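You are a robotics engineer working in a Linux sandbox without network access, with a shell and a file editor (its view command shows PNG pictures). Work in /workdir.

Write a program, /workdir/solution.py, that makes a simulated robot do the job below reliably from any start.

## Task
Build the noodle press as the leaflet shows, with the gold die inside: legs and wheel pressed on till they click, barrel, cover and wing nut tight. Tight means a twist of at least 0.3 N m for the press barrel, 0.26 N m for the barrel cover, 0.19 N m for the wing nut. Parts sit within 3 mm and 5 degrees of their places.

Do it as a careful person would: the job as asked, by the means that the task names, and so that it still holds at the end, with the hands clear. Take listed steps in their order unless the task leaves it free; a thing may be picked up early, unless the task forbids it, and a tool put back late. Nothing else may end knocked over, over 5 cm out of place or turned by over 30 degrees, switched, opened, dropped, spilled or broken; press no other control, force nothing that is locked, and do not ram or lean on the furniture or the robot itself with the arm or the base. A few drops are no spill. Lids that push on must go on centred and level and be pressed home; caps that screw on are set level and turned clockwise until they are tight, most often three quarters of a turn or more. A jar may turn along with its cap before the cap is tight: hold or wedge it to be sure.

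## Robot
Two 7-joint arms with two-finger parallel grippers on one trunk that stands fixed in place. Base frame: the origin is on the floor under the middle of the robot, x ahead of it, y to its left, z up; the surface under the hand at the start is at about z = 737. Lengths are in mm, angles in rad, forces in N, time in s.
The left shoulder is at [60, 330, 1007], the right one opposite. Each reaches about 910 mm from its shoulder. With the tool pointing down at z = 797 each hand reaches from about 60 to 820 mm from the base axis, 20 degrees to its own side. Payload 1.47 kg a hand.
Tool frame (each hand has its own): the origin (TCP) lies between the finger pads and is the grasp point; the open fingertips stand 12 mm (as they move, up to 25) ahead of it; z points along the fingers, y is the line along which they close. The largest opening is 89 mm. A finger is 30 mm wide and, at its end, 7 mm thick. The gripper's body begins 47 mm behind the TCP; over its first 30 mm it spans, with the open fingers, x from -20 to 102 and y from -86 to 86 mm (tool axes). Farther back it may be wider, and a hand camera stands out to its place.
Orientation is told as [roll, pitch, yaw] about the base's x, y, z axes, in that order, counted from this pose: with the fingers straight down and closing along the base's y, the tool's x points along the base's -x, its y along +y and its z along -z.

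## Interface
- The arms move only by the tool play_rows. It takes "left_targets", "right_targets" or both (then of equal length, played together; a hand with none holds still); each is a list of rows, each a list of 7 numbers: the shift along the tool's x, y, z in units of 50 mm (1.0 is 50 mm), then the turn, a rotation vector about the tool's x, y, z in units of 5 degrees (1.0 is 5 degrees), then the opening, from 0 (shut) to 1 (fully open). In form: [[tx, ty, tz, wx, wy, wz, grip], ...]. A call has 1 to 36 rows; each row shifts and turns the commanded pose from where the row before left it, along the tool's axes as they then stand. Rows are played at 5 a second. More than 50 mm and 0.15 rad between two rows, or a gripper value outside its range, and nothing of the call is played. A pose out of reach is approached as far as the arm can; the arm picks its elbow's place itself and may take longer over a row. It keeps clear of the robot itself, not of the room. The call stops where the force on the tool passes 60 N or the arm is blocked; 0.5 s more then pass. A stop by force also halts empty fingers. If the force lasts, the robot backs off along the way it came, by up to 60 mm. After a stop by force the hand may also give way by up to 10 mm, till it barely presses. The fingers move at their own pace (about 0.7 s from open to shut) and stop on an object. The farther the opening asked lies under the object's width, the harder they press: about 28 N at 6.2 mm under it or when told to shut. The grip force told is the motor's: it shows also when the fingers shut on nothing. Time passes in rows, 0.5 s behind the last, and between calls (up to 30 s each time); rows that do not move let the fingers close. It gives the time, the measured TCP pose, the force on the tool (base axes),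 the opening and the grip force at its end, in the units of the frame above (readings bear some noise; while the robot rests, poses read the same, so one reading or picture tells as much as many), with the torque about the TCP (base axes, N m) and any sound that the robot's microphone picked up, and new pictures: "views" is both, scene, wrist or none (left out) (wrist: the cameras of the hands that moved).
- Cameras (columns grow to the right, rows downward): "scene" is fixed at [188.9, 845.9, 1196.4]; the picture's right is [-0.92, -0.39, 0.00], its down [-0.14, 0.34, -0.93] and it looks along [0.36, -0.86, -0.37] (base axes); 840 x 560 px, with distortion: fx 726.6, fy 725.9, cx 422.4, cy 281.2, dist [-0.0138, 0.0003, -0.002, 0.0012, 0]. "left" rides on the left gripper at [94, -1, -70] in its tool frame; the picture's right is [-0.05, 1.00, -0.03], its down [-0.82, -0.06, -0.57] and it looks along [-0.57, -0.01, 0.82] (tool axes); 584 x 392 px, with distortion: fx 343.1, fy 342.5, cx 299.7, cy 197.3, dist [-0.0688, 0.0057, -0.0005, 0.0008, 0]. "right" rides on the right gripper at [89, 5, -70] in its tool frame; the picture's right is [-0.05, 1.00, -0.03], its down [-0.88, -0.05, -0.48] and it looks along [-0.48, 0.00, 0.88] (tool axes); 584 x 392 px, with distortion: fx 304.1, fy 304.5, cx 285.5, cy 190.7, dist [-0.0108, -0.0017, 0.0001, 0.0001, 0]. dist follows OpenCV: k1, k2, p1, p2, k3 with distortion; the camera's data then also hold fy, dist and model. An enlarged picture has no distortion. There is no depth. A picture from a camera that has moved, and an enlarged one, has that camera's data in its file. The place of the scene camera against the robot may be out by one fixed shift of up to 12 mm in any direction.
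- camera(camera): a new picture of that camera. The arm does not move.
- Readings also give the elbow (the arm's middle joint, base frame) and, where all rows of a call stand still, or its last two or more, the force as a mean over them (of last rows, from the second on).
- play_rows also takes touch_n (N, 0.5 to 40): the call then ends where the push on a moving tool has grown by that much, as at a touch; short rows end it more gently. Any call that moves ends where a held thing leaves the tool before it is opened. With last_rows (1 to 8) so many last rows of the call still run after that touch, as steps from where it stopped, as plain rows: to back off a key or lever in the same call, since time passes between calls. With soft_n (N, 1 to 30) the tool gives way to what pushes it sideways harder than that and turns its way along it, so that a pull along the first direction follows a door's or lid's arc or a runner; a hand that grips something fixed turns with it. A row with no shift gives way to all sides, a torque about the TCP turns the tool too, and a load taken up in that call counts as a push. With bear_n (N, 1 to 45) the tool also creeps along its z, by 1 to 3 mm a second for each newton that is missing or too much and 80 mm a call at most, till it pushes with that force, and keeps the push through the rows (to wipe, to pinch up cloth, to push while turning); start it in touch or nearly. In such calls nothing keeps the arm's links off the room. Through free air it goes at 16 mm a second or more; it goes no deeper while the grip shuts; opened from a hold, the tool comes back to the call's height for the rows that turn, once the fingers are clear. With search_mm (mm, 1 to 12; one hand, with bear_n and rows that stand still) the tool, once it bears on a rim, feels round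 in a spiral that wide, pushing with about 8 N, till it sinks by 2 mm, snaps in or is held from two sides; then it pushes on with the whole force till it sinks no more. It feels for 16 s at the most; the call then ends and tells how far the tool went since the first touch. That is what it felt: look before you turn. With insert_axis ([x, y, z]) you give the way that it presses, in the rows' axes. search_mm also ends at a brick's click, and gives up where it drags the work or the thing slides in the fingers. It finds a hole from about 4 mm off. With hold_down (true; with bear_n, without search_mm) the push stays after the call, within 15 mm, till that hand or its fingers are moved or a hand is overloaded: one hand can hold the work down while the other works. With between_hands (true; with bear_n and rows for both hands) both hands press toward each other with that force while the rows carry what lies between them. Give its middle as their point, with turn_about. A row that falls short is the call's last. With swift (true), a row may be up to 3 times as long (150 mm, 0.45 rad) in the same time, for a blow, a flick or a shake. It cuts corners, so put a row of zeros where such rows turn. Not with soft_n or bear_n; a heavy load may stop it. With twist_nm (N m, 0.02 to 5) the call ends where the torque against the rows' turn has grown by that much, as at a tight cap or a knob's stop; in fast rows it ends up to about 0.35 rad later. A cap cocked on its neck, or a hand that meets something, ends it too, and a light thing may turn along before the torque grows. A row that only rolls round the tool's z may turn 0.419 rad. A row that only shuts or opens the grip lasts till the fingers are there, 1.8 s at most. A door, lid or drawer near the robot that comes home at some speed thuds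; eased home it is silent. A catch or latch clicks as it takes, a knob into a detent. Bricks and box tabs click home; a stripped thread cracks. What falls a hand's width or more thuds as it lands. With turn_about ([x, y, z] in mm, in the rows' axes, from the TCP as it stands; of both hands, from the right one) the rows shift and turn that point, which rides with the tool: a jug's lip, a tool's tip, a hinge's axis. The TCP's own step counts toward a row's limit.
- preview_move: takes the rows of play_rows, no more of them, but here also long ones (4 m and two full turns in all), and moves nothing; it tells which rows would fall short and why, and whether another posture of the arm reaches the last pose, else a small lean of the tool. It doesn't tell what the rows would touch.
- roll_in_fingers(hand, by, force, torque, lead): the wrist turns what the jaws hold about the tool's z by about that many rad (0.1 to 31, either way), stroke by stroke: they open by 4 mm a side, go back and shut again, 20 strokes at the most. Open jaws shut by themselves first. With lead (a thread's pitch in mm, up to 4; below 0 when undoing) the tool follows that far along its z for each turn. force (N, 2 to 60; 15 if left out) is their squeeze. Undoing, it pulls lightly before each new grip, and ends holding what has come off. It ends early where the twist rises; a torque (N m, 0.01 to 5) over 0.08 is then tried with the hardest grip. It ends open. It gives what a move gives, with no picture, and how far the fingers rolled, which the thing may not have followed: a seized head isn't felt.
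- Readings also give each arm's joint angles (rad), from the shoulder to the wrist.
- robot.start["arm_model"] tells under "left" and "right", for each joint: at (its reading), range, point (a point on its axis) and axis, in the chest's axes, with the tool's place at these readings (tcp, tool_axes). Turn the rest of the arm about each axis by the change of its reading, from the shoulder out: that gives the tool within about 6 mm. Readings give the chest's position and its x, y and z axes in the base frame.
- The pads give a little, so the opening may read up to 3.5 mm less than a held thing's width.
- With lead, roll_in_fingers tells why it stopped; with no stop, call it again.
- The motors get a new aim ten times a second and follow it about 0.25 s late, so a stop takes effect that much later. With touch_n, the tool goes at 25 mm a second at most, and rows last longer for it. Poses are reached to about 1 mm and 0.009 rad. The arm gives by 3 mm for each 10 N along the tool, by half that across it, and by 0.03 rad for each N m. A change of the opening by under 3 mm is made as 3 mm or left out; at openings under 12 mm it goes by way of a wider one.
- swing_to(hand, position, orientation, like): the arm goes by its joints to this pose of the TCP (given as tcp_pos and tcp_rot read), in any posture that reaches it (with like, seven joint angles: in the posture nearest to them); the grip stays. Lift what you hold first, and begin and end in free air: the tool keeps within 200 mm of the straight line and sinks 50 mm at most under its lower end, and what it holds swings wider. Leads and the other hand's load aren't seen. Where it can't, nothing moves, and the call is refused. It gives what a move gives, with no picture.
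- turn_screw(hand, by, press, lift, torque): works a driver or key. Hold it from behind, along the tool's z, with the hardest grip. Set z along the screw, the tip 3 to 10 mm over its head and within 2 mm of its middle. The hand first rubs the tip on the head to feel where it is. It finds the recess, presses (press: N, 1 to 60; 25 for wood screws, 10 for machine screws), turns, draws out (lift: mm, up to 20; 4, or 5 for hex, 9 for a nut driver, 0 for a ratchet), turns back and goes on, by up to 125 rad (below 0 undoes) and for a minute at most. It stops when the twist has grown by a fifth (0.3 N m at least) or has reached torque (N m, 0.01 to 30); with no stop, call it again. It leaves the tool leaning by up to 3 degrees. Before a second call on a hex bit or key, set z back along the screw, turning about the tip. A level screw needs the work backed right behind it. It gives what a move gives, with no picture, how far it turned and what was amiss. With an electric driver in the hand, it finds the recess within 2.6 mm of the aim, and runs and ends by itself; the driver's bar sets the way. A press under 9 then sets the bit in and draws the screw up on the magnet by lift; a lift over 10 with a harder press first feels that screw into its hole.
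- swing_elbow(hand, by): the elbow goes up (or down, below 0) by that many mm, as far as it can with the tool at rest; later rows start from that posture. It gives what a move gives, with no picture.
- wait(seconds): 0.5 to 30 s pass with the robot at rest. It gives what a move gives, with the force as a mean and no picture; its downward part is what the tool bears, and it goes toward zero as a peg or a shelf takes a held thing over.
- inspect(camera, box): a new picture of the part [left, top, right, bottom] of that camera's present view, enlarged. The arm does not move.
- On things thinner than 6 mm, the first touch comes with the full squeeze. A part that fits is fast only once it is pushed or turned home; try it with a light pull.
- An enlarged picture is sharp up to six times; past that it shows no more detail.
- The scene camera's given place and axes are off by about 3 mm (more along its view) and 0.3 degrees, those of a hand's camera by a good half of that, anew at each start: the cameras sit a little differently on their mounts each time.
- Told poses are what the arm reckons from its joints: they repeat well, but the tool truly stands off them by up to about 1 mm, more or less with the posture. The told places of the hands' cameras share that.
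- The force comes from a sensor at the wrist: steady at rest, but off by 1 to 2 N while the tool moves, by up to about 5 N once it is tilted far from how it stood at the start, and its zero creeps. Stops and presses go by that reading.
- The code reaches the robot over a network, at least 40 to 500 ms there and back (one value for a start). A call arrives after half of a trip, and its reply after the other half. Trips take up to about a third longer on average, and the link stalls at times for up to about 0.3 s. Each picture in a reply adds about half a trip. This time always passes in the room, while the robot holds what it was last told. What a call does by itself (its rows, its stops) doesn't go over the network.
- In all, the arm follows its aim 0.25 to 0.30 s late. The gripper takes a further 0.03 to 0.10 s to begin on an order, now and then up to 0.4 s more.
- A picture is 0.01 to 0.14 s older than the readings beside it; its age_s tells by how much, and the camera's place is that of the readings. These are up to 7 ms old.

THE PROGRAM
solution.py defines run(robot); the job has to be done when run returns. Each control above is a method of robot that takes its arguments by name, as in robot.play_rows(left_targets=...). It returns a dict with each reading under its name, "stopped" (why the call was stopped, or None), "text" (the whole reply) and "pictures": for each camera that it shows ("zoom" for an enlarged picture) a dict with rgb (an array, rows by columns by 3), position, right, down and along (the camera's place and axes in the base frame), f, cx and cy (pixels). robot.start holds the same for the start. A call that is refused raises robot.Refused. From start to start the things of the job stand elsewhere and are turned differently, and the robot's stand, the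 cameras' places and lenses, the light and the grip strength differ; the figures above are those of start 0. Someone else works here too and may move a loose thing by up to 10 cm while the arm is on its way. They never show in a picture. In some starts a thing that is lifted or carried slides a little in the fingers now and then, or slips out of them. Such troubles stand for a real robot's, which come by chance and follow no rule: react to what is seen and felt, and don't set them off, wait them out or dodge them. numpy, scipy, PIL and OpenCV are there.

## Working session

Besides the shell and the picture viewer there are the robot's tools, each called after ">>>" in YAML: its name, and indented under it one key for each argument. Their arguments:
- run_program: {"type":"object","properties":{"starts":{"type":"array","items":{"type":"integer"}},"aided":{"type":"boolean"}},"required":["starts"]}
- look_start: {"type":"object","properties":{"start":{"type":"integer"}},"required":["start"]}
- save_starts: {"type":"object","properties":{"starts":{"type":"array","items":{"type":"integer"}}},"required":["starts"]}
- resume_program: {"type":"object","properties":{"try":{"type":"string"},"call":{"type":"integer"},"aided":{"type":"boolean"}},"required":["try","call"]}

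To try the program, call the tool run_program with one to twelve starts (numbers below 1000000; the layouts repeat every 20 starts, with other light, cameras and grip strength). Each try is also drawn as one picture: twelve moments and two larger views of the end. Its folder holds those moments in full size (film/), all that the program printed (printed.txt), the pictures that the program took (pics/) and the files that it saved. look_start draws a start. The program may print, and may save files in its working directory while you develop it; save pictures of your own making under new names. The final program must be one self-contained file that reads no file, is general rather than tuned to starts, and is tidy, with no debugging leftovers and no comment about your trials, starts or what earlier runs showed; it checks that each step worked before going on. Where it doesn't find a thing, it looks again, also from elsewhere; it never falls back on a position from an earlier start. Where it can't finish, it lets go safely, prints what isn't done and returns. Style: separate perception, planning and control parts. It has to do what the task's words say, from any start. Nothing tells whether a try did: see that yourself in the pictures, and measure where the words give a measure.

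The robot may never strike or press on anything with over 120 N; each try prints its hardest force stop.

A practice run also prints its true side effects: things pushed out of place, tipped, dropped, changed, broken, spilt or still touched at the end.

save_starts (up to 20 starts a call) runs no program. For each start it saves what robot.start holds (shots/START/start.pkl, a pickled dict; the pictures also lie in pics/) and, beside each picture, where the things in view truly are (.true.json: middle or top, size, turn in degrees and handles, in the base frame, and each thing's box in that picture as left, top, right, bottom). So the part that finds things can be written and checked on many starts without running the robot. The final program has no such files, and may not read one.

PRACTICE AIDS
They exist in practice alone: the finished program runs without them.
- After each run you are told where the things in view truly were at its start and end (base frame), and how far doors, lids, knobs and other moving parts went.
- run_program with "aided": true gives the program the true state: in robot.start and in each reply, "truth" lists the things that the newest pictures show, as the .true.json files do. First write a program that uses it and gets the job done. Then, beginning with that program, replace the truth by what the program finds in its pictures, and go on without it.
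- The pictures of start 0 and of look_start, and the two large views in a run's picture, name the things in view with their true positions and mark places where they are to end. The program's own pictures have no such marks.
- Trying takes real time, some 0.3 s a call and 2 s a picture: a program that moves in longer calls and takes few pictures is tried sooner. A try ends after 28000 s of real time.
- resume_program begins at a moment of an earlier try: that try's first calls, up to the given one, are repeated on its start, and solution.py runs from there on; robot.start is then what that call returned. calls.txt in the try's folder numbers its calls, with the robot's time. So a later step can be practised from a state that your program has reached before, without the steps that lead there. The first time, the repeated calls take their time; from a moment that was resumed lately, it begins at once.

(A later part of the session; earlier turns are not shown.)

```bash
cd /workdir && cat src/30_plan.py
```

```text
# ======================================================================================
# Planning
# ======================================================================================

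BLOCKED = 30.0
ROOM = 10.0
STANDOFF = 55.0
HOVER = 35.0
SPINS = np.arange(24) * 15 * DEG


def stacked(poses):
    return np.array([pose.p for pose in poses]), np.array([pose.R for pose in poses])


class Kinematics:
    """An arm's joint angles, with the elbow up, for poses of its tool."""

    def __init__(self, model, chest):
        self.rest = np.array(model["at"])
        self.points, self.axes = chest(model["point"]), unit(np.array(model["axis"]) @ chest.R.T)
        self.tool = chest @ Pose(np.array(model["tcp"]), np.array(model["tool_axes"]).T)
        self.shoulder, self.roll_sign = self.points[0], np.sign(self.axes[6] @ self.tool.axis)

    def forward(self, joints):
        """The tool's places and axes, and how fast each joint shifts (in 300 mm) and turns it."""
        R, p, hinges = np.tile(np.eye(3), (len(joints), 1, 1)), np.zeros((len(joints), 3)), []
        for axis, point, angles in zip(self.axes, self.points, (joints - self.rest).T):
            hinges.append((R @ axis, p + R @ point))
            R = R @ Rotation.from_rotvec(np.outer(angles, axis)).as_matrix()
            p = hinges[-1][1] - R @ point
        places = p + R @ self.tool.p
        rates = np.stack([np.c_[np.cross(axis, places - point) / 300, axis] for axis, point in hinges], -1)
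        return places, R @ self.tool.R, rates

    def solve(self, poses):
        """Joint angles for the poses, and a cost that grows as they near the arm's limits."""
        places, axes = stacked(poses)
        joints = np.tile([0, 0.2, 0, 1.5, 0, 1.3, 0], (len(poses), 1))
        joints[:, 0] = heading((places - 250 * axes[:, :, 2] - self.shoulder).T) * self.axes[0][2]
        for _ in range(16):
            reached, R, rates = self.forward(joints)
            rates[:, :, 2] = 0
            miss = np.c_[(places - reached) / 300, np.cross(R[:, :, 2], axes[:, :, 2])]
            across = rates.transpose(0, 2, 1)
            change = (across @ np.linalg.solve(rates @ across + 1e-3 * np.eye(6), miss[..., None]))[..., 0]
            joints += change / np.maximum(1, np.abs(change).max(1, keepdims=True) / 0.4)
            joints[:, 3] = np.maximum(joints[:, 3], 0.5)
        roll = np.arctan2((R[:, :, 1] * axes[:, :, 0]).sum(1), (R[:, :, 0] * axes[:, :, 0]).sum(1))
        joints[:, 6] = wrap(joints[:, 6] + self.roll_sign * roll)
        elbow, forearm, wrist, roll = joints.T[3:]
        nearness = np.c_[0.65 - elbow, elbow - 2.8, 0.35 - wrist, wrist - 2.5, np.abs(roll) - 2.85] / 0.16
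        strain = 4 * np.exp(np.minimum(nearness, 5)).sum(1) + 0.3 * forearm ** 2 + 0.05 * roll ** 2
        return joints, strain + 3000 * norm(miss, axis=1)

    def strain(self, poses):
        return self.solve(poses)[1]

    def sweep(self, start, joints, end):
        """Poses in a straight line from start to end, turning the way round that the wrist can."""
        swing = turn_vector(turn_onto(start.axis, end.axis))
        likely = self.roll_sign * (self.solve([end])[0][0, 6] - joints[6])
        roll = likely + wrap(heading((turn(swing) @ start.R).T @ end.R[:, 0]) - likely)
        count = int(max(norm(end.p - start.p) / 36, np.hypot(norm(swing), roll) / 0.138)) + 1
        return [Pose(start.p + t * (end.p - start.p), turn(t * swing) @ start.R @ turn(t * roll * Z))
                for t in np.linspace(0, 1, count + 1)]

    def within_reach(self, pose):
        """The pose, drawn toward the shoulder as far as needed."""
        poses = [pose.shifted(k * level(heading(self.shoulder - pose.p))) for k in range(0, 300, 10)]
        return poses[int(np.argmax(self.solve(poses)[0][:, 3] > 0.85))]


class Hull:
    """Boxes round the gripper and its load, mirrored in y, each with the clearance that it should have."""

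    def __init__(self, opening, width, load=None):
        y, tip = opening / 2, fingertip(width)
        boxes = [(-12, 12, y, y + 7.5, tip - 15, tip, 1.2), (-15.5, 15.5, y, y + 7.5, tip - 15, tip - 3, 1.2),
                 (-15.5, 15.5, y + 2, y + 12, tip - 37, tip - 15, 1.8), (-18, 18, y + 8, y + 38, -80, tip - 37, 3),
                 (-22, 22, -50, 50, -80, -42, 3), (-40, 40, -65, 65, -150, -75, 6), (-65, 0, -25, 25, -128, -88, 6),
                 (0, 110, -22, 22, -135, -85, 6), (68, 110, -22, 22, -100, -58, 6), (-55, 55, -55, 55, -300, -150, 10)]
        if load is not None:
            low, high = load.corners.min(0), load.corners.max(0)
            boxes.append((low[0], high[0], -high[1], high[1], low[2], high[2], 3))
        boxes = np.array(boxes, np.float32)
        self.low, self.high, self.clearance = boxes[:, 0:6:2], boxes[:, 1:6:2], boxes[:, 6]
        shares = np.array(list(itertools.product((0, 0.5, 1), (0, 1), (0, 0.5, 1))))
        points = self.low[:, None] + shares * (self.high - self.low)[:, None]
        self.points = np.concatenate([points, points * (1, -1, 1)], 1).astype(np.float32)


def outside(points, low, high):
    """How far points lie outside a box."""
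    beyond = np.maximum(low - points, points - high)
    return np.maximum(np.maximum(beyond[..., 0], beyond[..., 1]), beyond[..., 2])


class Space:
    """What a gripper has to keep clear of: points on things, and blocks given as (pose, low corner, high corner)."""

    def __init__(self, things, blocks=(), near=None):
        self.blocks = blocks
        points = np.vstack([thing.point(thing.shape.skin) for thing in things])
        kept = np.arange(len(points)) % 5 == 0
        if near is not None:
            distance = norm(points - near, axis=1)
            kept = (distance < 80) | kept & (distance < 350)
        self.points = np.vstack([1e4 * Z, points[kept]]).astype(np.float32)

    def gaps(self, poses, hull):
        """For each pose, the gap round each of the hull's boxes."""
        places, axes = (a.astype(np.float32) for a in stacked(poses))
        local = (self.points - places[:, None]) @ axes
        local[..., 1] = np.abs(local[..., 1])
        close = outside(local, hull.low.min(0), hull.high.max(0)) < 32
        close[:, 0] = True
        firsts = np.cumsum(close.sum(1)) - close.sum(1)
        gaps = np.minimum.reduceat(outside(local[close][:, None], hull.low, hull.high), firsts)
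        corners = hull.points.reshape(-1, 3) @ axes.transpose(0, 2, 1) + places[:, None]
        for pose, low, high in self.blocks:
            gaps = np.minimum(gaps, outside(pose.local(corners), low, high).reshape(*gaps.shape, -1).min(2))
        return gaps

    def crowding(self, poses, hull):
        return 6 * np.exp(np.minimum(-self.gaps(poses, hull) / hull.clearance, 5)).sum(1)


@dataclass(frozen=True, eq=False)
class Grasp:
    """A hand's pose on a thing of some width, and either the pose to carry it to or the arc to turn it by."""
    cost: float = BLOCKED
    hand: str = None
    width: float = 0.0
    pick: Pose = None
    place: Pose = None
    arc: float = 0.0

    @property
    def opening(self):
        return min(FULL_OPENING, self.width + ROOM)


def grip_width(thing):
    return 2 * GRIPS[thing.shape].radius * thing.scale


def holds(thing, lean):
    """Costs and tool poses, in a thing's frame, of ways to hold it with the fingers leaning off its axis."""
    grip, width = GRIPS[thing.shape], grip_width(thing)
    tip, R = fingertip(width), turn(Y * lean) @ DOWN
    line = np.outer(np.linspace(grip.low, grip.high, 61) * thing.scale, Z)
    length = np.ptp(line[:, 2])
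    costs, poses = [], []
    for spot, aside, bite in itertools.product(line[[30, 45] if length > 20 else [30]], (0, -8, 8),
                                               (0.5, 2, 3.5, 5.5, 9, 14, 20)):
        pose = Pose(spot - R @ (aside, 0, tip - bite), R)
        x, _, z = pose.local(line).T
        overlap = length * np.mean((np.abs(x) < 14) & (z < tip - 1.5 - 2.5 * np.sin(lean) ** 2) & (z > tip - 36))
        if overlap > 0.5:
            costs.append(20 / overlap - 20 / min(length, 34) + abs(aside) / 8)
            poses.append(pose)
    itself = Space([thing.at(Pose())], near=line[30])
    costs = costs + itself.crowding(poses, Hull(width + ROOM, width))
    return sorted(zip(costs, poses), key=lambda hold: hold[0])


def lined_up(tool, held, seat):
    """The tool's pose at which the thing that it holds sits in the seat."""
    R = turn_onto(held.pose.axis, Z)
    if held.shape is PLATE:
        R = turn(Z * wrap(heading(seat.pose.R[:, 0]) - heading(R @ held.pose.R[:, 0]), PLATE.period)) @ R
    return tool.turned(R, held.pose.p).shifted(seat.pose.p - held.pose.p)


def slant_cost(poses):
    return 3.5 * np.arccos(np.clip(-stacked(poses)[1][:, 2, 2], -1, 1))


class Planner:
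    """Chooses poses and ways that the arms can reach and that keep clear of the scene."""
    LEANS = np.array([0, 8, -8, 16, -16, 24, -24, 32, -32, 50, -50, 60, -60, 70, -70, 80, -80, 90, -90]) * DEG

    def __init__(self, readings):
        chest = Pose(np.array(readings["chest position"]), np.array(readings["chest axes"]).T)
        self.arms = {hand: Kinematics(readings["arm_model"][hand], chest) for hand in HANDS}
        self.scene = None

    def space(self, without=None, near=None):
        """The scene with table, board and base; the leaflet leans behind the board, and the room is unknown beyond."""
        base, far = self.scene.base, 3000
        low, high = BOARD * base.scale
        leaflet = base.pose @ Pose(np.array([0, high[1] + 30, low[2]]), turn(-28 * DEG * X))
        blocks = [(base.pose, -far, np.array([far, far, low[2]])),
                  *((base.pose, *(block * base.scale - (far * Z, 0 * Z))) for block in (BOARD, BASE_BLOCK)),
                  (leaflet, np.array([-270, 0, -50]), np.array([320, 150, 300])),
                  (base.pose, np.array([high[0] + 200, -far, -far]), far)]
        return Space(self.scene.others(without) + self.scene.stands, blocks, near)

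    def nearest_hand(self, point):
        return min(HANDS, key=lambda hand: norm(point - self.arms[hand].shoulder))

    def parking(self, hand):
        return Pose(self.arms[hand].shoulder + (250, 100 * SIDE[hand], 80), turn(Z * np.pi) @ DOWN)

    def station(self, hand, mount, centre, from_behind):
        """A high pose from which the hand's camera sees its half of the board round the centre pose."""
        yaw, depth = (np.pi, 120) if from_behind else (25 * DEG * SIDE[hand], -230)
        R = centre.R @ turn(Z * (np.pi / 2 + yaw)) @ turn(Y * 17 * DEG) @ DOWN
        return self.arms[hand].within_reach(Pose(centre((-200 * SIDE[hand], depth, 370)) - R @ mount.p, R))

    def viewpoint(self, hand, mount, joints, name, thing, distance, earlier):
        """A pose from which the hand's camera sees the thing freely, and from another side than the earlier eyes."""
        arm, others = self.arms[hand], self.scene.others(name)
        outward = np.cross(-Z, level(heading(thing.middle - arm.shoulder)))
        poses, costs = [], []
        for yaw, lean, extra in itertools.product(SPINS, (0, 0.25, 0.5), (0, 60)):
            R = turn(lean * outward) @ turn(yaw * Z) @ DOWN
            poses.append(Pose(thing.middle - R @ (mount.p + (distance + extra) * np.array([-0.5, 0, 0.866])), R))
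            costs.append(3 * lean + extra / 50)
        solved, strain = arm.solve(poses)
        costs += strain + 0.4 * np.abs(solved[:, 6] - joints[6])
        costs += 3 * self.space(near=thing.middle).crowding([p.backed(-20) for p in poses], Hull(FULL_OPENING, 0))
        points = thing.corners[::len(thing.corners) // 40]
        best = (np.inf, None)
        for k in np.argsort(costs):
            if costs[k] > best[0]:
                break
            eye = poses[k](mount.p)
            alike = sum(max(0.0, 0.65 - angle_between(eye - thing.middle, old - thing.middle)) for old in earlier)
            hidden = np.mean(np.any([other.hides(points, eye) for other in others], 0)) if others else 0
            best = min(best, (costs[k] + 15 * alike + 10 * hidden, k))
        return poses[best[1]]

    def route(self, hand, start, joints, end, hull):
        """Poses from start to end that rise over whatever is in the way."""
        poses, space = self.arms[hand].sweep(start, joints, end), self.space()
        heights = np.array([pose.p[2] for pose in poses])
        lifts = np.arange(0, 340, 12)
        for k, pose in enumerate(poses):
            tight = space.gaps([pose.shifted((lift - 8) * Z) for lift in lifts], hull).min(1) < 18
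            heights[k] += 0 if tight.all() else lifts[np.argmin(tight)]
        heights = ndimage.maximum_filter1d(np.where(heights > stacked(poses)[0][:, 2], heights, 0), 3)
        heights = np.maximum(heights, stacked(poses)[0][:, 2])
        heights = np.minimum(np.maximum.accumulate(heights), np.maximum.accumulate(heights[::-1])[::-1])
        return [*(pose.shifted((z - pose.p[2]) * Z) for pose, z in zip(poses, heights)), end]

    def transfer(self, step, failed):
        """The best grasp by which one hand can take a part and set it into its seat, unlike those that failed."""
        thing, seat = self.scene.things[step.name], self.scene.seat(step)
        width = grip_width(thing)
        hull = Hull(min(FULL_OPENING, width + ROOM), width)
        here, there = self.space(step.name, thing.middle), self.space(step.name, seat.middle)
        seat = seat.shifted(0.6 * step.slack * Z)
        rise = (step.entry * thing.scale + HOVER) * Z
        best = Grasp()
        for lean, (from_spins, to_spins) in itertools.product(self.LEANS, self.spin_sets(thing)):
            frames = [thing.pose @ spun(a) for a in from_spins]
            frames = [frame for frame in frames if (frame.R @ turn(Y * lean))[2, 2] > np.cos(50 * DEG)]
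            if not frames or 3.5 * abs(lean) > best.cost:
                continue
            goals = [seat.pose @ spun(a) for a in to_spins]
            options = holds(thing, lean)
            picks, places = ([frame @ options[0][1] for frame in group] for group in (frames, goals))
            reach = {hand: (np.maximum(arm.strain(picks), arm.strain([p.shifted(70 * Z) for p in picks])) + slant_cost(picks),
                            np.maximum(arm.strain(places), arm.strain([p.shifted(rise) for p in places])) + slant_cost(places))
                     for hand, arm in self.arms.items()}
            least = min(a.min() + b.min() for a, b in reach.values())
            for cost, hold in options:
                if cost + least > best.cost:
                    break
                picks, places = ([frame @ hold for frame in group] for group in (frames, goals))
                taking = here.crowding(picks, hull) + here.crowding([p.backed(30) for p in picks], hull)
                taking += [sum(4.0 for old in failed if norm(turn_vector(old.R.T @ p.R)) < 0.3) for p in picks]
                if cost + least + taking.min() > best.cost:
                    continue
                setting = there.crowding(places, hull)
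                for hand, (a, b) in reach.items():
                    i, j = np.argmin(a + taking), np.argmin(b + setting)
                    total = cost + a[i] + taking[i] + b[j] + setting[j]
                    if total < best.cost:
                        best = Grasp(total, hand, width, picks[i], places[j].shifted(-0.6 * step.slack * Z))
        return best

    @staticmethod
    def spin_sets(thing):
        """Spins of the hand about a thing's axis where it lies, each set with those that go with it at its seat."""
        if thing.shape is PLATE:
            return [(SPINS[k::6], SPINS[k::6]) for k in (0, 2, 3, 4)]
        if thing.shape is NUT:
            return [(np.add.outer((0, np.pi), np.array([0, -12, 12, -24, 24]) * DEG).ravel(), SPINS)]
        return [(SPINS + heading(thing.pose.R[2]), SPINS)]

    def stroke(self, name, hands):
        """The grasp from above by which a part can best be turned clockwise."""
        thing = self.scene.things[name].upright()
        width = grip_width(thing)
        hull, space = Hull(width + ROOM, width), self.space(name, thing.middle)
        best = Grasp()
        for lean, hand in itertools.product(np.array([0, 6, 11, 16]) * DEG, hands):
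            if 25 * lean > best.cost:
                break
            hold = min(holds(thing, lean), key=lambda h: h[0] + space.crowding([thing.pose @ h[1]], hull)[0])[1]
            if thing.shape is NUT:
                starts = [thing.pose @ spun(a) @ hold @ spun(a + b) for a in SPINS[::2] for b in (0, np.pi)]
            else:
                starts = [thing.pose @ spun(a) @ hold for a in SPINS]
            joints, strain = self.arms[hand].solve([s.turned(turn(-a * Z), thing.pose.p) for s in starts for a in SPINS])
            strain = np.where(np.abs(joints[:, 6]) < 2.8, strain, np.inf).reshape(len(starts), -1)
            costs = np.maximum.accumulate(strain, 1) + 12 / (SPINS + 1e-3) + 25 * lean
            i, j = np.unravel_index(np.argmin(costs), costs.shape)
            if costs[i, j] < best.cost:
                best = Grasp(costs[i, j], hand, width, starts[i], arc=SPINS[j])
        return best

    def over(self, point, opening):
        """A hand and its pose with the fingertips, at this opening, on a point."""
        hull, space, options = Hull(opening, opening), self.space(near=point), []
        for hand, arm in self.arms.items():
            outward = np.cross(-Z, level(heading(point - arm.shoulder)))
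            poses = [Pose(point, turn(lean * outward) @ turn(yaw * Z) @ DOWN).backed(fingertip(opening))
                     for yaw in SPINS for lean in (0, 0.1, 0.2)]
            costs = arm.strain(poses) + 8 * slant_cost(poses) + space.crowding([p.backed(4) for p in poses], hull)
            options.append(Grasp(costs.min(), hand, opening, poses[np.argmin(costs)]))
        return min(options, key=lambda grasp: grasp.cost)
```

```bash
cd /workdir && cat src/40_control.py src/50_job.py
```

```text
# ======================================================================================
# Control
# ======================================================================================

class Setback(Exception):
    """Something didn't go as planned; the step may be tried again."""


class Link:
    """The robot, with its newest readings and a count of the clicks that it has heard."""

    def __init__(self, robot):
        self.robot, self.readings, self.clicks = robot, dict(robot.start), 0

    def call(self, control, **arguments):
        try:
            reply = getattr(self.robot, control)(**arguments)
        except self.robot.Refused as refusal:
            raise Setback(f"the robot refused: {refusal}") from refusal
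        self.readings.update(reply)
        self.clicks += any(sound in str(reply.get("heard")) for sound in ("snap", "click"))
        return reply


class Arm:
    """One arm with its gripper and camera. Its load is the thing that it carries, in the tool's frame."""
    MOST_ROWS = 36
    GIVE = np.array([0.15, 0.15, 0.3])

    def __init__(self, link, hand):
        self.link, self.hand = link, hand
        self.asked, self.load, self.zero = FULL_OPENING, None, np.zeros(3)
        self.camera = HandCamera(link.robot.start["pictures"][hand], self.tool)

    def read(self, name):
        return np.array(self.link.readings[f"{self.hand}_{name}"], float)

    @property
    def tool(self):
        return Pose(self.read("tcp_pos"), Rotation.from_euler("xyz", self.read("tcp_rot")).as_matrix() @ DOWN)

    @property
    def joints(self):
        return self.read("joint angles")

    @property
    def opening(self):
        return float(self.read("grip_width"))

    @property
    def force(self):
        return self.read("contact_force") - self.zero

    @property
    def held(self):
        return self.load.at(self.tool @ self.load.pose)

    def hold(self, thing):
        self.load = thing.at(self.tool.inverse() @ thing.pose)

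    def tare(self):
        self.zero = self.read("contact_force")

    def picture(self, box):
        picture = self.link.call("inspect", camera=self.hand, box=box)["pictures"]["zoom"]
        return self.camera.view(picture, self.tool, self.opening)

    def look(self, points, margin):
        """An enlarged view of the points."""
        around = np.vstack([points + margin * way for way in (X, -X, Y, -Y, Z, -Z)])
        return self.picture(self.camera.box(self.tool, around))

    def scan(self, count):
        return [self.picture(box) for box in self.camera.tiles(count)]

    def rows(self, poses, stride, roll):
        """Rows that lead through the poses, by stride mm and roll rad at most."""
        rows = []
        for here, there in zip([self.tool, *poses], poses):
            shift, twist = here.local(there.p), turn_vector(here.R.T @ there.R)
            count = int(np.ceil(max(norm(shift) / stride, norm(twist) / roll) - 1e-4))
            rows += [[*(shift @ turn(twist * k / count) / (50 * count)), *(twist / (5 * DEG * count))]
                     for k in range(count)]
        return rows

    def play(self, poses, stride=45.0, roll=0.145, rest=0, **guards):
        """Goes through the poses and stands still for some rows; tells why it was stopped, if it was."""
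        rows = [[*map(float, row), self.asked / FULL_OPENING] for row in self.rows(poses, stride, roll) + [[0] * 6] * rest]
        for first in range(0, len(rows), self.MOST_ROWS):
            targets = {f"{self.hand}_targets": rows[first:first + self.MOST_ROWS]}
            stopped = self.link.call("play_rows", **targets, **guards)["stopped"]
            if self.load and (self.opening < 2.5 or "left the tool" in str(stopped)):
                raise Setback("it slipped out of the fingers")
            if stopped:
                return stopped
        return None

    def move(self, poses, **manner):
        stopped = self.play(poses, **manner)
        if stopped:
            raise Setback(f"the {self.hand} arm was stopped: {stopped}")

    def swing(self, pose, joints):
        orientation = Rotation.from_matrix(pose.R @ DOWN).as_euler("xyz")
        self.link.call("swing_to", hand=self.hand, position=pose.p.tolist(), orientation=orientation.tolist(),
                       like=np.clip(joints, -3, 3).tolist())

    def settle(self, pose, point):
        """Goes to the pose, and makes up for friction in the joints at a point given in the tool's frame."""
        self.move([pose], stride=8, rest=1)
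        for _ in range(3):
            miss = pose(point) - self.tool(point)
            if norm(miss[:2]) > 0.3:
                self.move([self.tool.shifted(miss)], rest=1)

    def push(self, way, force, stride=1.5):
        """Goes along the way until it meets that force; tells whether it did."""
        return bool(self.play([self.tool.shifted(way)], stride, touch_n=force))

    def feel_for_hole(self, reach):
        self.play([], rest=8, bear_n=6, search_mm=reach, insert_axis=(-Z @ self.tool.R).tolist())

    def relax(self):
        """Gives way to what pushes on the tool."""
        if norm(self.force) > 4:
            self.play([self.tool @ Pose(self.GIVE * (self.force @ self.tool.R))], stride=4)

    def set_opening(self, opening):
        self.asked = float(np.clip(opening, 0, FULL_OPENING))
        self.play([], rest=1)

    def release(self):
        self.relax()
        self.load = None
        self.set_opening(self.opening + ROOM + 1)

    def twist(self, centre, arc, torque):
        """Turns what the fingers hold clockwise round the upright through centre; tells whether it met the torque."""
        poses = [self.tool.turned(turn(-a * Z), centre) for a in np.arange(0.12, arc, 0.12)]
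        return bool(self.play(poses, bear_n=4, twist_nm=torque))


class Hands:
    """Both arms, led along the planner's ways. While one works, the other waits at its side."""

    def __init__(self, link, planner):
        self.planner = planner
        self.arms = {hand: Arm(link, hand) for hand in HANDS}

    def follow(self, arm, pose, rest=0):
        opening = arm.opening if arm.load else max(arm.opening, arm.asked)
        way = self.planner.route(arm.hand, arm.tool, arm.joints, pose, Hull(opening, arm.opening, arm.load))
        arm.move(way, stride=30 if arm.load else 48, rest=rest)

    def raise_to(self, arm, pose):
        """Brings the arm to a pose high over the work, with its elbow up."""
        if self.planner.scene and arm.tool.p[2] < self.planner.scene.base.pose.p[2] + 260:
            self.follow(arm, pose)
        joints = self.planner.arms[arm.hand].solve([pose])[0][0]
        if norm(arm.tool.p - pose.p) > 10 or np.abs(joints - arm.joints).max() > 0.35:
            arm.swing(pose, joints)

    def park(self, hand):
        self.raise_to(self.arms[hand], self.planner.parking(hand))

    def use(self, hand):
        self.park(OTHER[hand])
        return self.arms[hand]

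    def travel(self, hand, pose):
        """Brings a hand to the pose and to rest."""
        arm = self.use(hand)
        self.follow(arm, pose, rest=2)
        return arm


# ======================================================================================
# The job
# ======================================================================================

TOLD_SURFACE = 737.0
ATTEMPTS = 5


class Lookout:
    """Moves the cameras about to find the parts, and keeps the scene up to date."""

    def __init__(self, hands, planner):
        self.hands, self.planner = hands, planner
        self.uncalibrated = set(HANDS)

    @property
    def scene(self):
        return self.planner.scene

    def calibrate(self, arm):
        if arm.hand in self.uncalibrated:
            views = [arm.look(arm.tool([(3, 47 * side, 0)]), 30) for side in (1, -1)]
            if arm.camera.calibrate(views, arm.tool, arm.opening):
                self.uncalibrated.remove(arm.hand)

    def overview(self, centre, tiles):
        """Views of the whole board, from its front and from behind."""
        views = []
        for hand, from_behind in itertools.product(HANDS, (False, True)):
            arm = self.hands.use(hand)
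            self.hands.raise_to(arm, self.planner.station(hand, arm.camera.mount, centre, from_behind))
            arm.set_opening(FULL_OPENING)
            self.calibrate(arm)
            views += arm.scan(tiles)
        return views

    def survey(self):
        """Finds the base and the parts."""
        base = find_base([view for arm in self.hands.arms.values() for view in arm.scan(1)], TOLD_SURFACE)
        ahead = np.mean([arm.tool.p for arm in self.hands.arms.values()], 0) * (1, 1, 0) + (150, 0, TOLD_SURFACE)
        base = base or find_base(self.overview(Pose(ahead, turn(-np.pi / 2 * Z)), 1), TOLD_SURFACE)
        if base is None:
            raise Setback("the press's base is nowhere to be seen")
        views = self.overview(base.pose, 3)
        self.planner.scene = Scene(fit_base(fit_base(base, views, 3), views, 1))
        self.seek(list(STEPS), views)
        self.scene.note_stands()
        self.gauge()

    def gauge(self):
        """Touches the base: its height then tells the size of the kit."""
        grasp = self.planner.over(self.scene.base.pose.p, 0)
        arm = self.hands.travel(grasp.hand, grasp.pick.backed(100))
        view = arm.look(self.scene.base.corners, 8)
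        base = track([self.scene.base], view, freedom(3, 0, 0.02), self.scene.others("base"))
        arm.asked = 0
        arm.move([grasp.pick.shifted(base.pose.p - self.scene.base.pose.p).backed(9)], stride=18, rest=1)
        if arm.push(-18 * Z, 3, stride=1):
            sight = base.middle - view.camera.p
            growth = (arm.tool(Z * fingertip(0)) - base.pose.p)[2] / (base.pose.p - view.camera.p)[2]
            base = moved(base, np.r_[growth * sight, 0, 0, 0, growth])
        arm.move([arm.tool.backed(40)])
        self.scene.things = {name: rescaled(thing, base.scale) for name, thing in self.scene.things.items()}
        self.scene.things["base"] = base

    def circle(self, name, thing, distance):
        """Brings the nearer hand to two places from which it sees the thing, and yields its arm at each."""
        arm, eyes = self.hands.use(self.planner.nearest_hand(thing.middle)), []
        for _ in range(2):
            pose = self.planner.viewpoint(arm.hand, arm.camera.mount, arm.joints, name, thing, distance, eyes)
            self.hands.travel(arm.hand, pose)
            eyes.append(pose(arm.camera.mount.p))
            yield arm

    def examine(self, name, guess):
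        """Looks closely at a guessed part; enters it into the scene if it is there, and else strikes it out."""
        self.scene.things[name] = guess
        views = [arm.look(guess.corners, 25) for arm in self.circle(name, guess, 175 + 1.2 * guess.extent)]
        thing = self.scene.recognise(name, guess, views)
        del self.scene.things[name]
        if thing:
            self.scene.things[name] = self.scene.above_ground(thing)
            if thing.shape is NUT:
                self.scene.note_peg(thing, views)
        return bool(thing)

    def seek(self, names, views):
        """Searches the views for these parts, and has a closer look at what is doubtful."""
        examined = []
        for name, thing in self.scene.identify(names, views):
            new = all(apart(thing, other) for other in examined if other.shape is thing.shape)
            if name not in self.scene.things and new and sum(other.shape is thing.shape for other in examined) < 4:
                examined.append(thing)
                self.examine(name, thing)

    def locate(self, name):
        """A part as it lies now: where it last was, or else near there, or else anywhere."""
        def confirmed():
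            return name in self.scene.things and self.examine(name, self.scene.things[name])

        last = self.scene.things.get(name)
        if confirmed():
            return
        if last:
            self.seek([name], [view for arm in self.circle(name, last, 330) for view in arm.scan(3)])
            if confirmed():
                return
        self.seek([name], self.overview(self.scene.base.pose, 3))
        if not confirmed():
            raise Setback("it is nowhere to be seen")

    def recheck(self, arm, name):
        """Has a last look at a part from where the arm is; gives how far it is from where it was thought to be."""
        known = self.scene.things[name]
        seen = track([known], arm.look(known.corners, 10), loose(known, 2, 0.01), self.scene.others(name))
        if seen.score < 0.4 or norm(seen.middle - known.middle) > 8:
            raise Setback("it is no longer where it was")
        self.scene.things[name] = seen
        return seen.middle - known.middle

    def seat(self, arm, step, cover):
        """A part's seat as the arm's camera sees it past the cover."""
        things, shift = self.scene.things, np.zeros(3)
        centre = self.scene.seat(step).pose.p
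        for name, spread, reach in zip(step.on, (1.5, (0.7, 0.7, 0.3)), (5, 2)):
            known = things[name].shifted(shift)
            view = arm.look(known.corners[norm((known.corners - centre)[:, :2], axis=1) < 85], 6)
            seen = track([known], view, freedom(spread, 0, 0.01 * bool(known.shape.period)),
                         [cover, *(things[key] for key in things if key not in (name, step.name))], reach)
            if seen.score < 0.35:
                raise Setback(f"the {name} is not where it was")
            shift, things[name] = seen.middle - things[name].middle, seen
        return self.scene.seat(step)

    def load(self, arm):
        """The thing that the arm holds, as its camera sees it."""
        held = arm.held
        seen = track_held(held, arm.look(np.vstack([held.corners, held.corners - 15 * Z]), 6), arm.tool, arm.opening)
        if seen.score < 0.4:
            raise Setback("it isn't in the fingers as it should be")
        arm.hold(seen)
        return seen


class Assembly:
    """Takes the leaflet's steps one after the other."""

    def __init__(self, robot):
        self.link, self.planner = Link(robot), Planner(robot.start)
        self.hands = Hands(self.link, self.planner)
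        self.lookout = Lookout(self.hands, self.planner)
        self.taken_at, self.failed = None, []

    @property
    def scene(self):
        return self.planner.scene

    def build(self):
        left = list(STEPS.values())
        try:
            self.lookout.survey()
            while left:
                self.persist(self.mount, left[0])
                if left[0].twist:
                    self.persist(self.tighten, left[0])
                del left[0]
        except Setback as setback:
            print(f"Stopped at the {left[0].name}: {setback}. Not done: {', '.join(step.name for step in left)}.")
        for hand in HANDS:
            with contextlib.suppress(Setback):
                self.hands.park(hand)

    def persist(self, action, step):
        """Tries an action a few times, with the hands emptied after each setback."""
        self.failed = []
        for attempt in range(1, ATTEMPTS + 1):
            try:
                return action(step)
            except Setback:
                self.empty_hands(step)
                if attempt == ATTEMPTS:
                    raise

    def empty_hands(self, step):
        """Puts back what a hand still holds; what it has lost is taken to lie under it."""
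        for arm in self.hands.arms.values():
            if arm.load and arm.opening > 2.5:
                with contextlib.suppress(Setback):
                    self.hands.travel(arm.hand, self.taken_at.shifted(HOVER * Z))
                    arm.push(-(HOVER + 1) * Z, 3, stride=3)
            if arm.load:
                held = arm.held
                fall = (held.corners[:, 2] - self.scene.ground(held.corners)).min()
                self.scene.things[step.name] = held.shifted(-fall * (fall > 15) * Z)
                arm.release()

    def mount(self, step):
        """Brings a part to its seat, and presses it home if it clicks."""
        self.lookout.locate(step.name)
        clicks = self.link.clicks
        if not self.scene.is_seated(step):
            grasp = self.planner.transfer(step, self.failed)
            arm = self.reach_for(step.name, grasp)
            self.take(arm, step.name, grasp)
            self.place(arm, step, grasp.place)
            self.check(arm, step)
        if step.clicks and self.link.clicks == clicks:
            self.tamp(step)

    def reach_for(self, name, grasp):
        """Brings the open fingers round a part."""
        if grasp.hand is None:
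            raise Setback("no hand can get at it")
        self.failed.append(grasp.pick)
        arm = self.hands.use(grasp.hand)
        arm.asked = grasp.opening
        self.hands.travel(arm.hand, grasp.pick.backed(STANDOFF))
        pick = grasp.pick.shifted(self.lookout.recheck(arm, name))
        arm.move([pick.backed(STANDOFF - 10)], stride=8)
        if arm.play([pick], stride=5, touch_n=6) and pick.local(arm.tool.p)[2] < -2.5:
            arm.move([pick.backed(STANDOFF)], stride=12)
            raise Setback("something is in the fingers' way")
        return arm

    def close_on(self, arm, name, width):
        arm.set_opening(width - GRIPS[STEPS[name].shape].squeeze)
        if not -4.5 < arm.opening - width < 2:
            arm.set_opening(width + ROOM)
            arm.move([arm.tool.backed(STANDOFF)], stride=12)
            raise Setback("the fingers missed it")

    def take(self, arm, name, grasp):
        self.close_on(arm, name, grasp.width)
        self.failed.pop()
        self.taken_at, thing = arm.tool, self.scene.things.pop(name)
        arm.hold(thing.shifted(-arm.tool.local(thing.middle)[1] * arm.tool.R[:, 1]))
        arm.move([arm.tool.shifted(22 * Z)], stride=6)

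    def place(self, arm, step, pose):
        """Carries the load to its seat, lines it up by sight, sets it in and lets go."""
        hover = (step.entry * self.scene.base.scale + HOVER) * Z
        self.hands.travel(arm.hand, pose.shifted(hover))
        for _ in range(3):
            held = self.lookout.load(arm)
            pose = lined_up(arm.tool, held, self.lookout.seat(arm, step, held))
            if self.insert(arm, step, pose):
                self.scene.things[step.name] = arm.held
                arm.release()
                arm.move([arm.tool.backed(STANDOFF + 10)], stride=14, rest=2)
                return
            arm.relax()
            arm.move([arm.tool.shifted((pose.p + hover - arm.tool.p) * Z)], stride=8, rest=2)
        raise Setback("it doesn't go into its seat")

    def insert(self, arm, step, pose):
        """Lowers the load until the tool is at the pose, feeling for the way in; tells whether it got there."""
        def gap():
            return arm.tool(arm.load.pose.p)[2] - pose(arm.load.pose.p)[2]

        clicks, entry = self.link.clicks, step.entry * arm.load.scale + 3
        arm.move([pose.shifted(min(entry + 15, gap()) * Z)], stride=10)
        arm.settle(pose.shifted(entry * Z), arm.load.pose.p)
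        arm.tare()
        arm.push(-(gap() + 10) * Z, 3)
        for reach in (0, 2.5, 4):
            if gap() > step.slack and reach:
                arm.feel_for_hole(reach)
            if gap() > step.slack:
                arm.push(-(gap() + 10) * Z, 4)
        if gap() > step.slack:
            return False
        for force in (10, 20, 32) if step.clicks else ():
            if self.link.clicks == clicks:
                arm.push(-(step.slack + 0.4 * force) * Z, force)
                arm.relax()
        return True

    def check(self, arm, step):
        """Makes sure by sight that a part sits in its seat."""
        placed = self.scene.things[step.name]
        seat = self.lookout.seat(arm, step, placed)
        guesses = [placed.upright().shifted(seat.pose.p - placed.upright().pose.p), placed]
        seen = track(guesses, arm.look(placed.corners, 10), loose(placed, 1.5, 0.03), self.scene.others(step.name))
        self.scene.things[step.name] = seen
        if seen.score < 0.4 or not self.scene.is_seated(step):
            raise Setback("it doesn't sit as it should")
        self.scene.things[step.name] = seen.upright()

    def tamp(self, step):
        """Presses a part home from above with the fingertips."""
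        thing, clicks = self.scene.things[step.name], self.link.clicks
        grasp = self.planner.over(thing.point(thing.shape.height * Z), 13 if thing.shape is WHEEL else 0)
        arm = self.hands.travel(grasp.hand, grasp.pick.backed(HOVER))
        arm.set_opening(grasp.width)
        arm.tare()
        arm.play([grasp.pick.backed(-5)], stride=3, touch_n=5)
        for force in (25, 40, 40):
            if self.link.clicks == clicks:
                arm.push(-20 * Z, force)
        arm.move([grasp.pick.backed(STANDOFF)], stride=14)

    def tighten(self, step):
        """Screws a part down, stroke by stroke, until it takes well over the twist that is asked for."""
        grasp = self.planner.stroke(step.name, HANDS)
        arm = self.reach_for(step.name, grasp)
        for _ in range(16):
            arm.tare()
            self.close_on(arm, step.name, grasp.width)
            thing, start = self.scene.things[step.name], arm.tool
            tight = arm.twist(thing.middle, grasp.arc, 1.5 * step.twist)
            spin = turn(Z * heading((arm.tool.R @ start.R.T)[:, 0]))
            self.scene.things[step.name] = thing.at(thing.pose.turned(spin, thing.middle).shifted((arm.tool.p - start.p) * Z))
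            arm.release()
            if tight:
                break
            grasp = self.planner.stroke(step.name, [arm.hand])
            arm.move(self.planner.arms[arm.hand].sweep(arm.tool, arm.joints, grasp.pick)[::-2][::-1], roll=0.3, swift=True)
        arm.move([arm.tool.backed(STANDOFF)], stride=14, rest=2)
        self.lookout.recheck(arm, step.name)
        if not tight:
            raise Setback("it doesn't get tight")


def run(robot):
    Assembly(robot).build()
```

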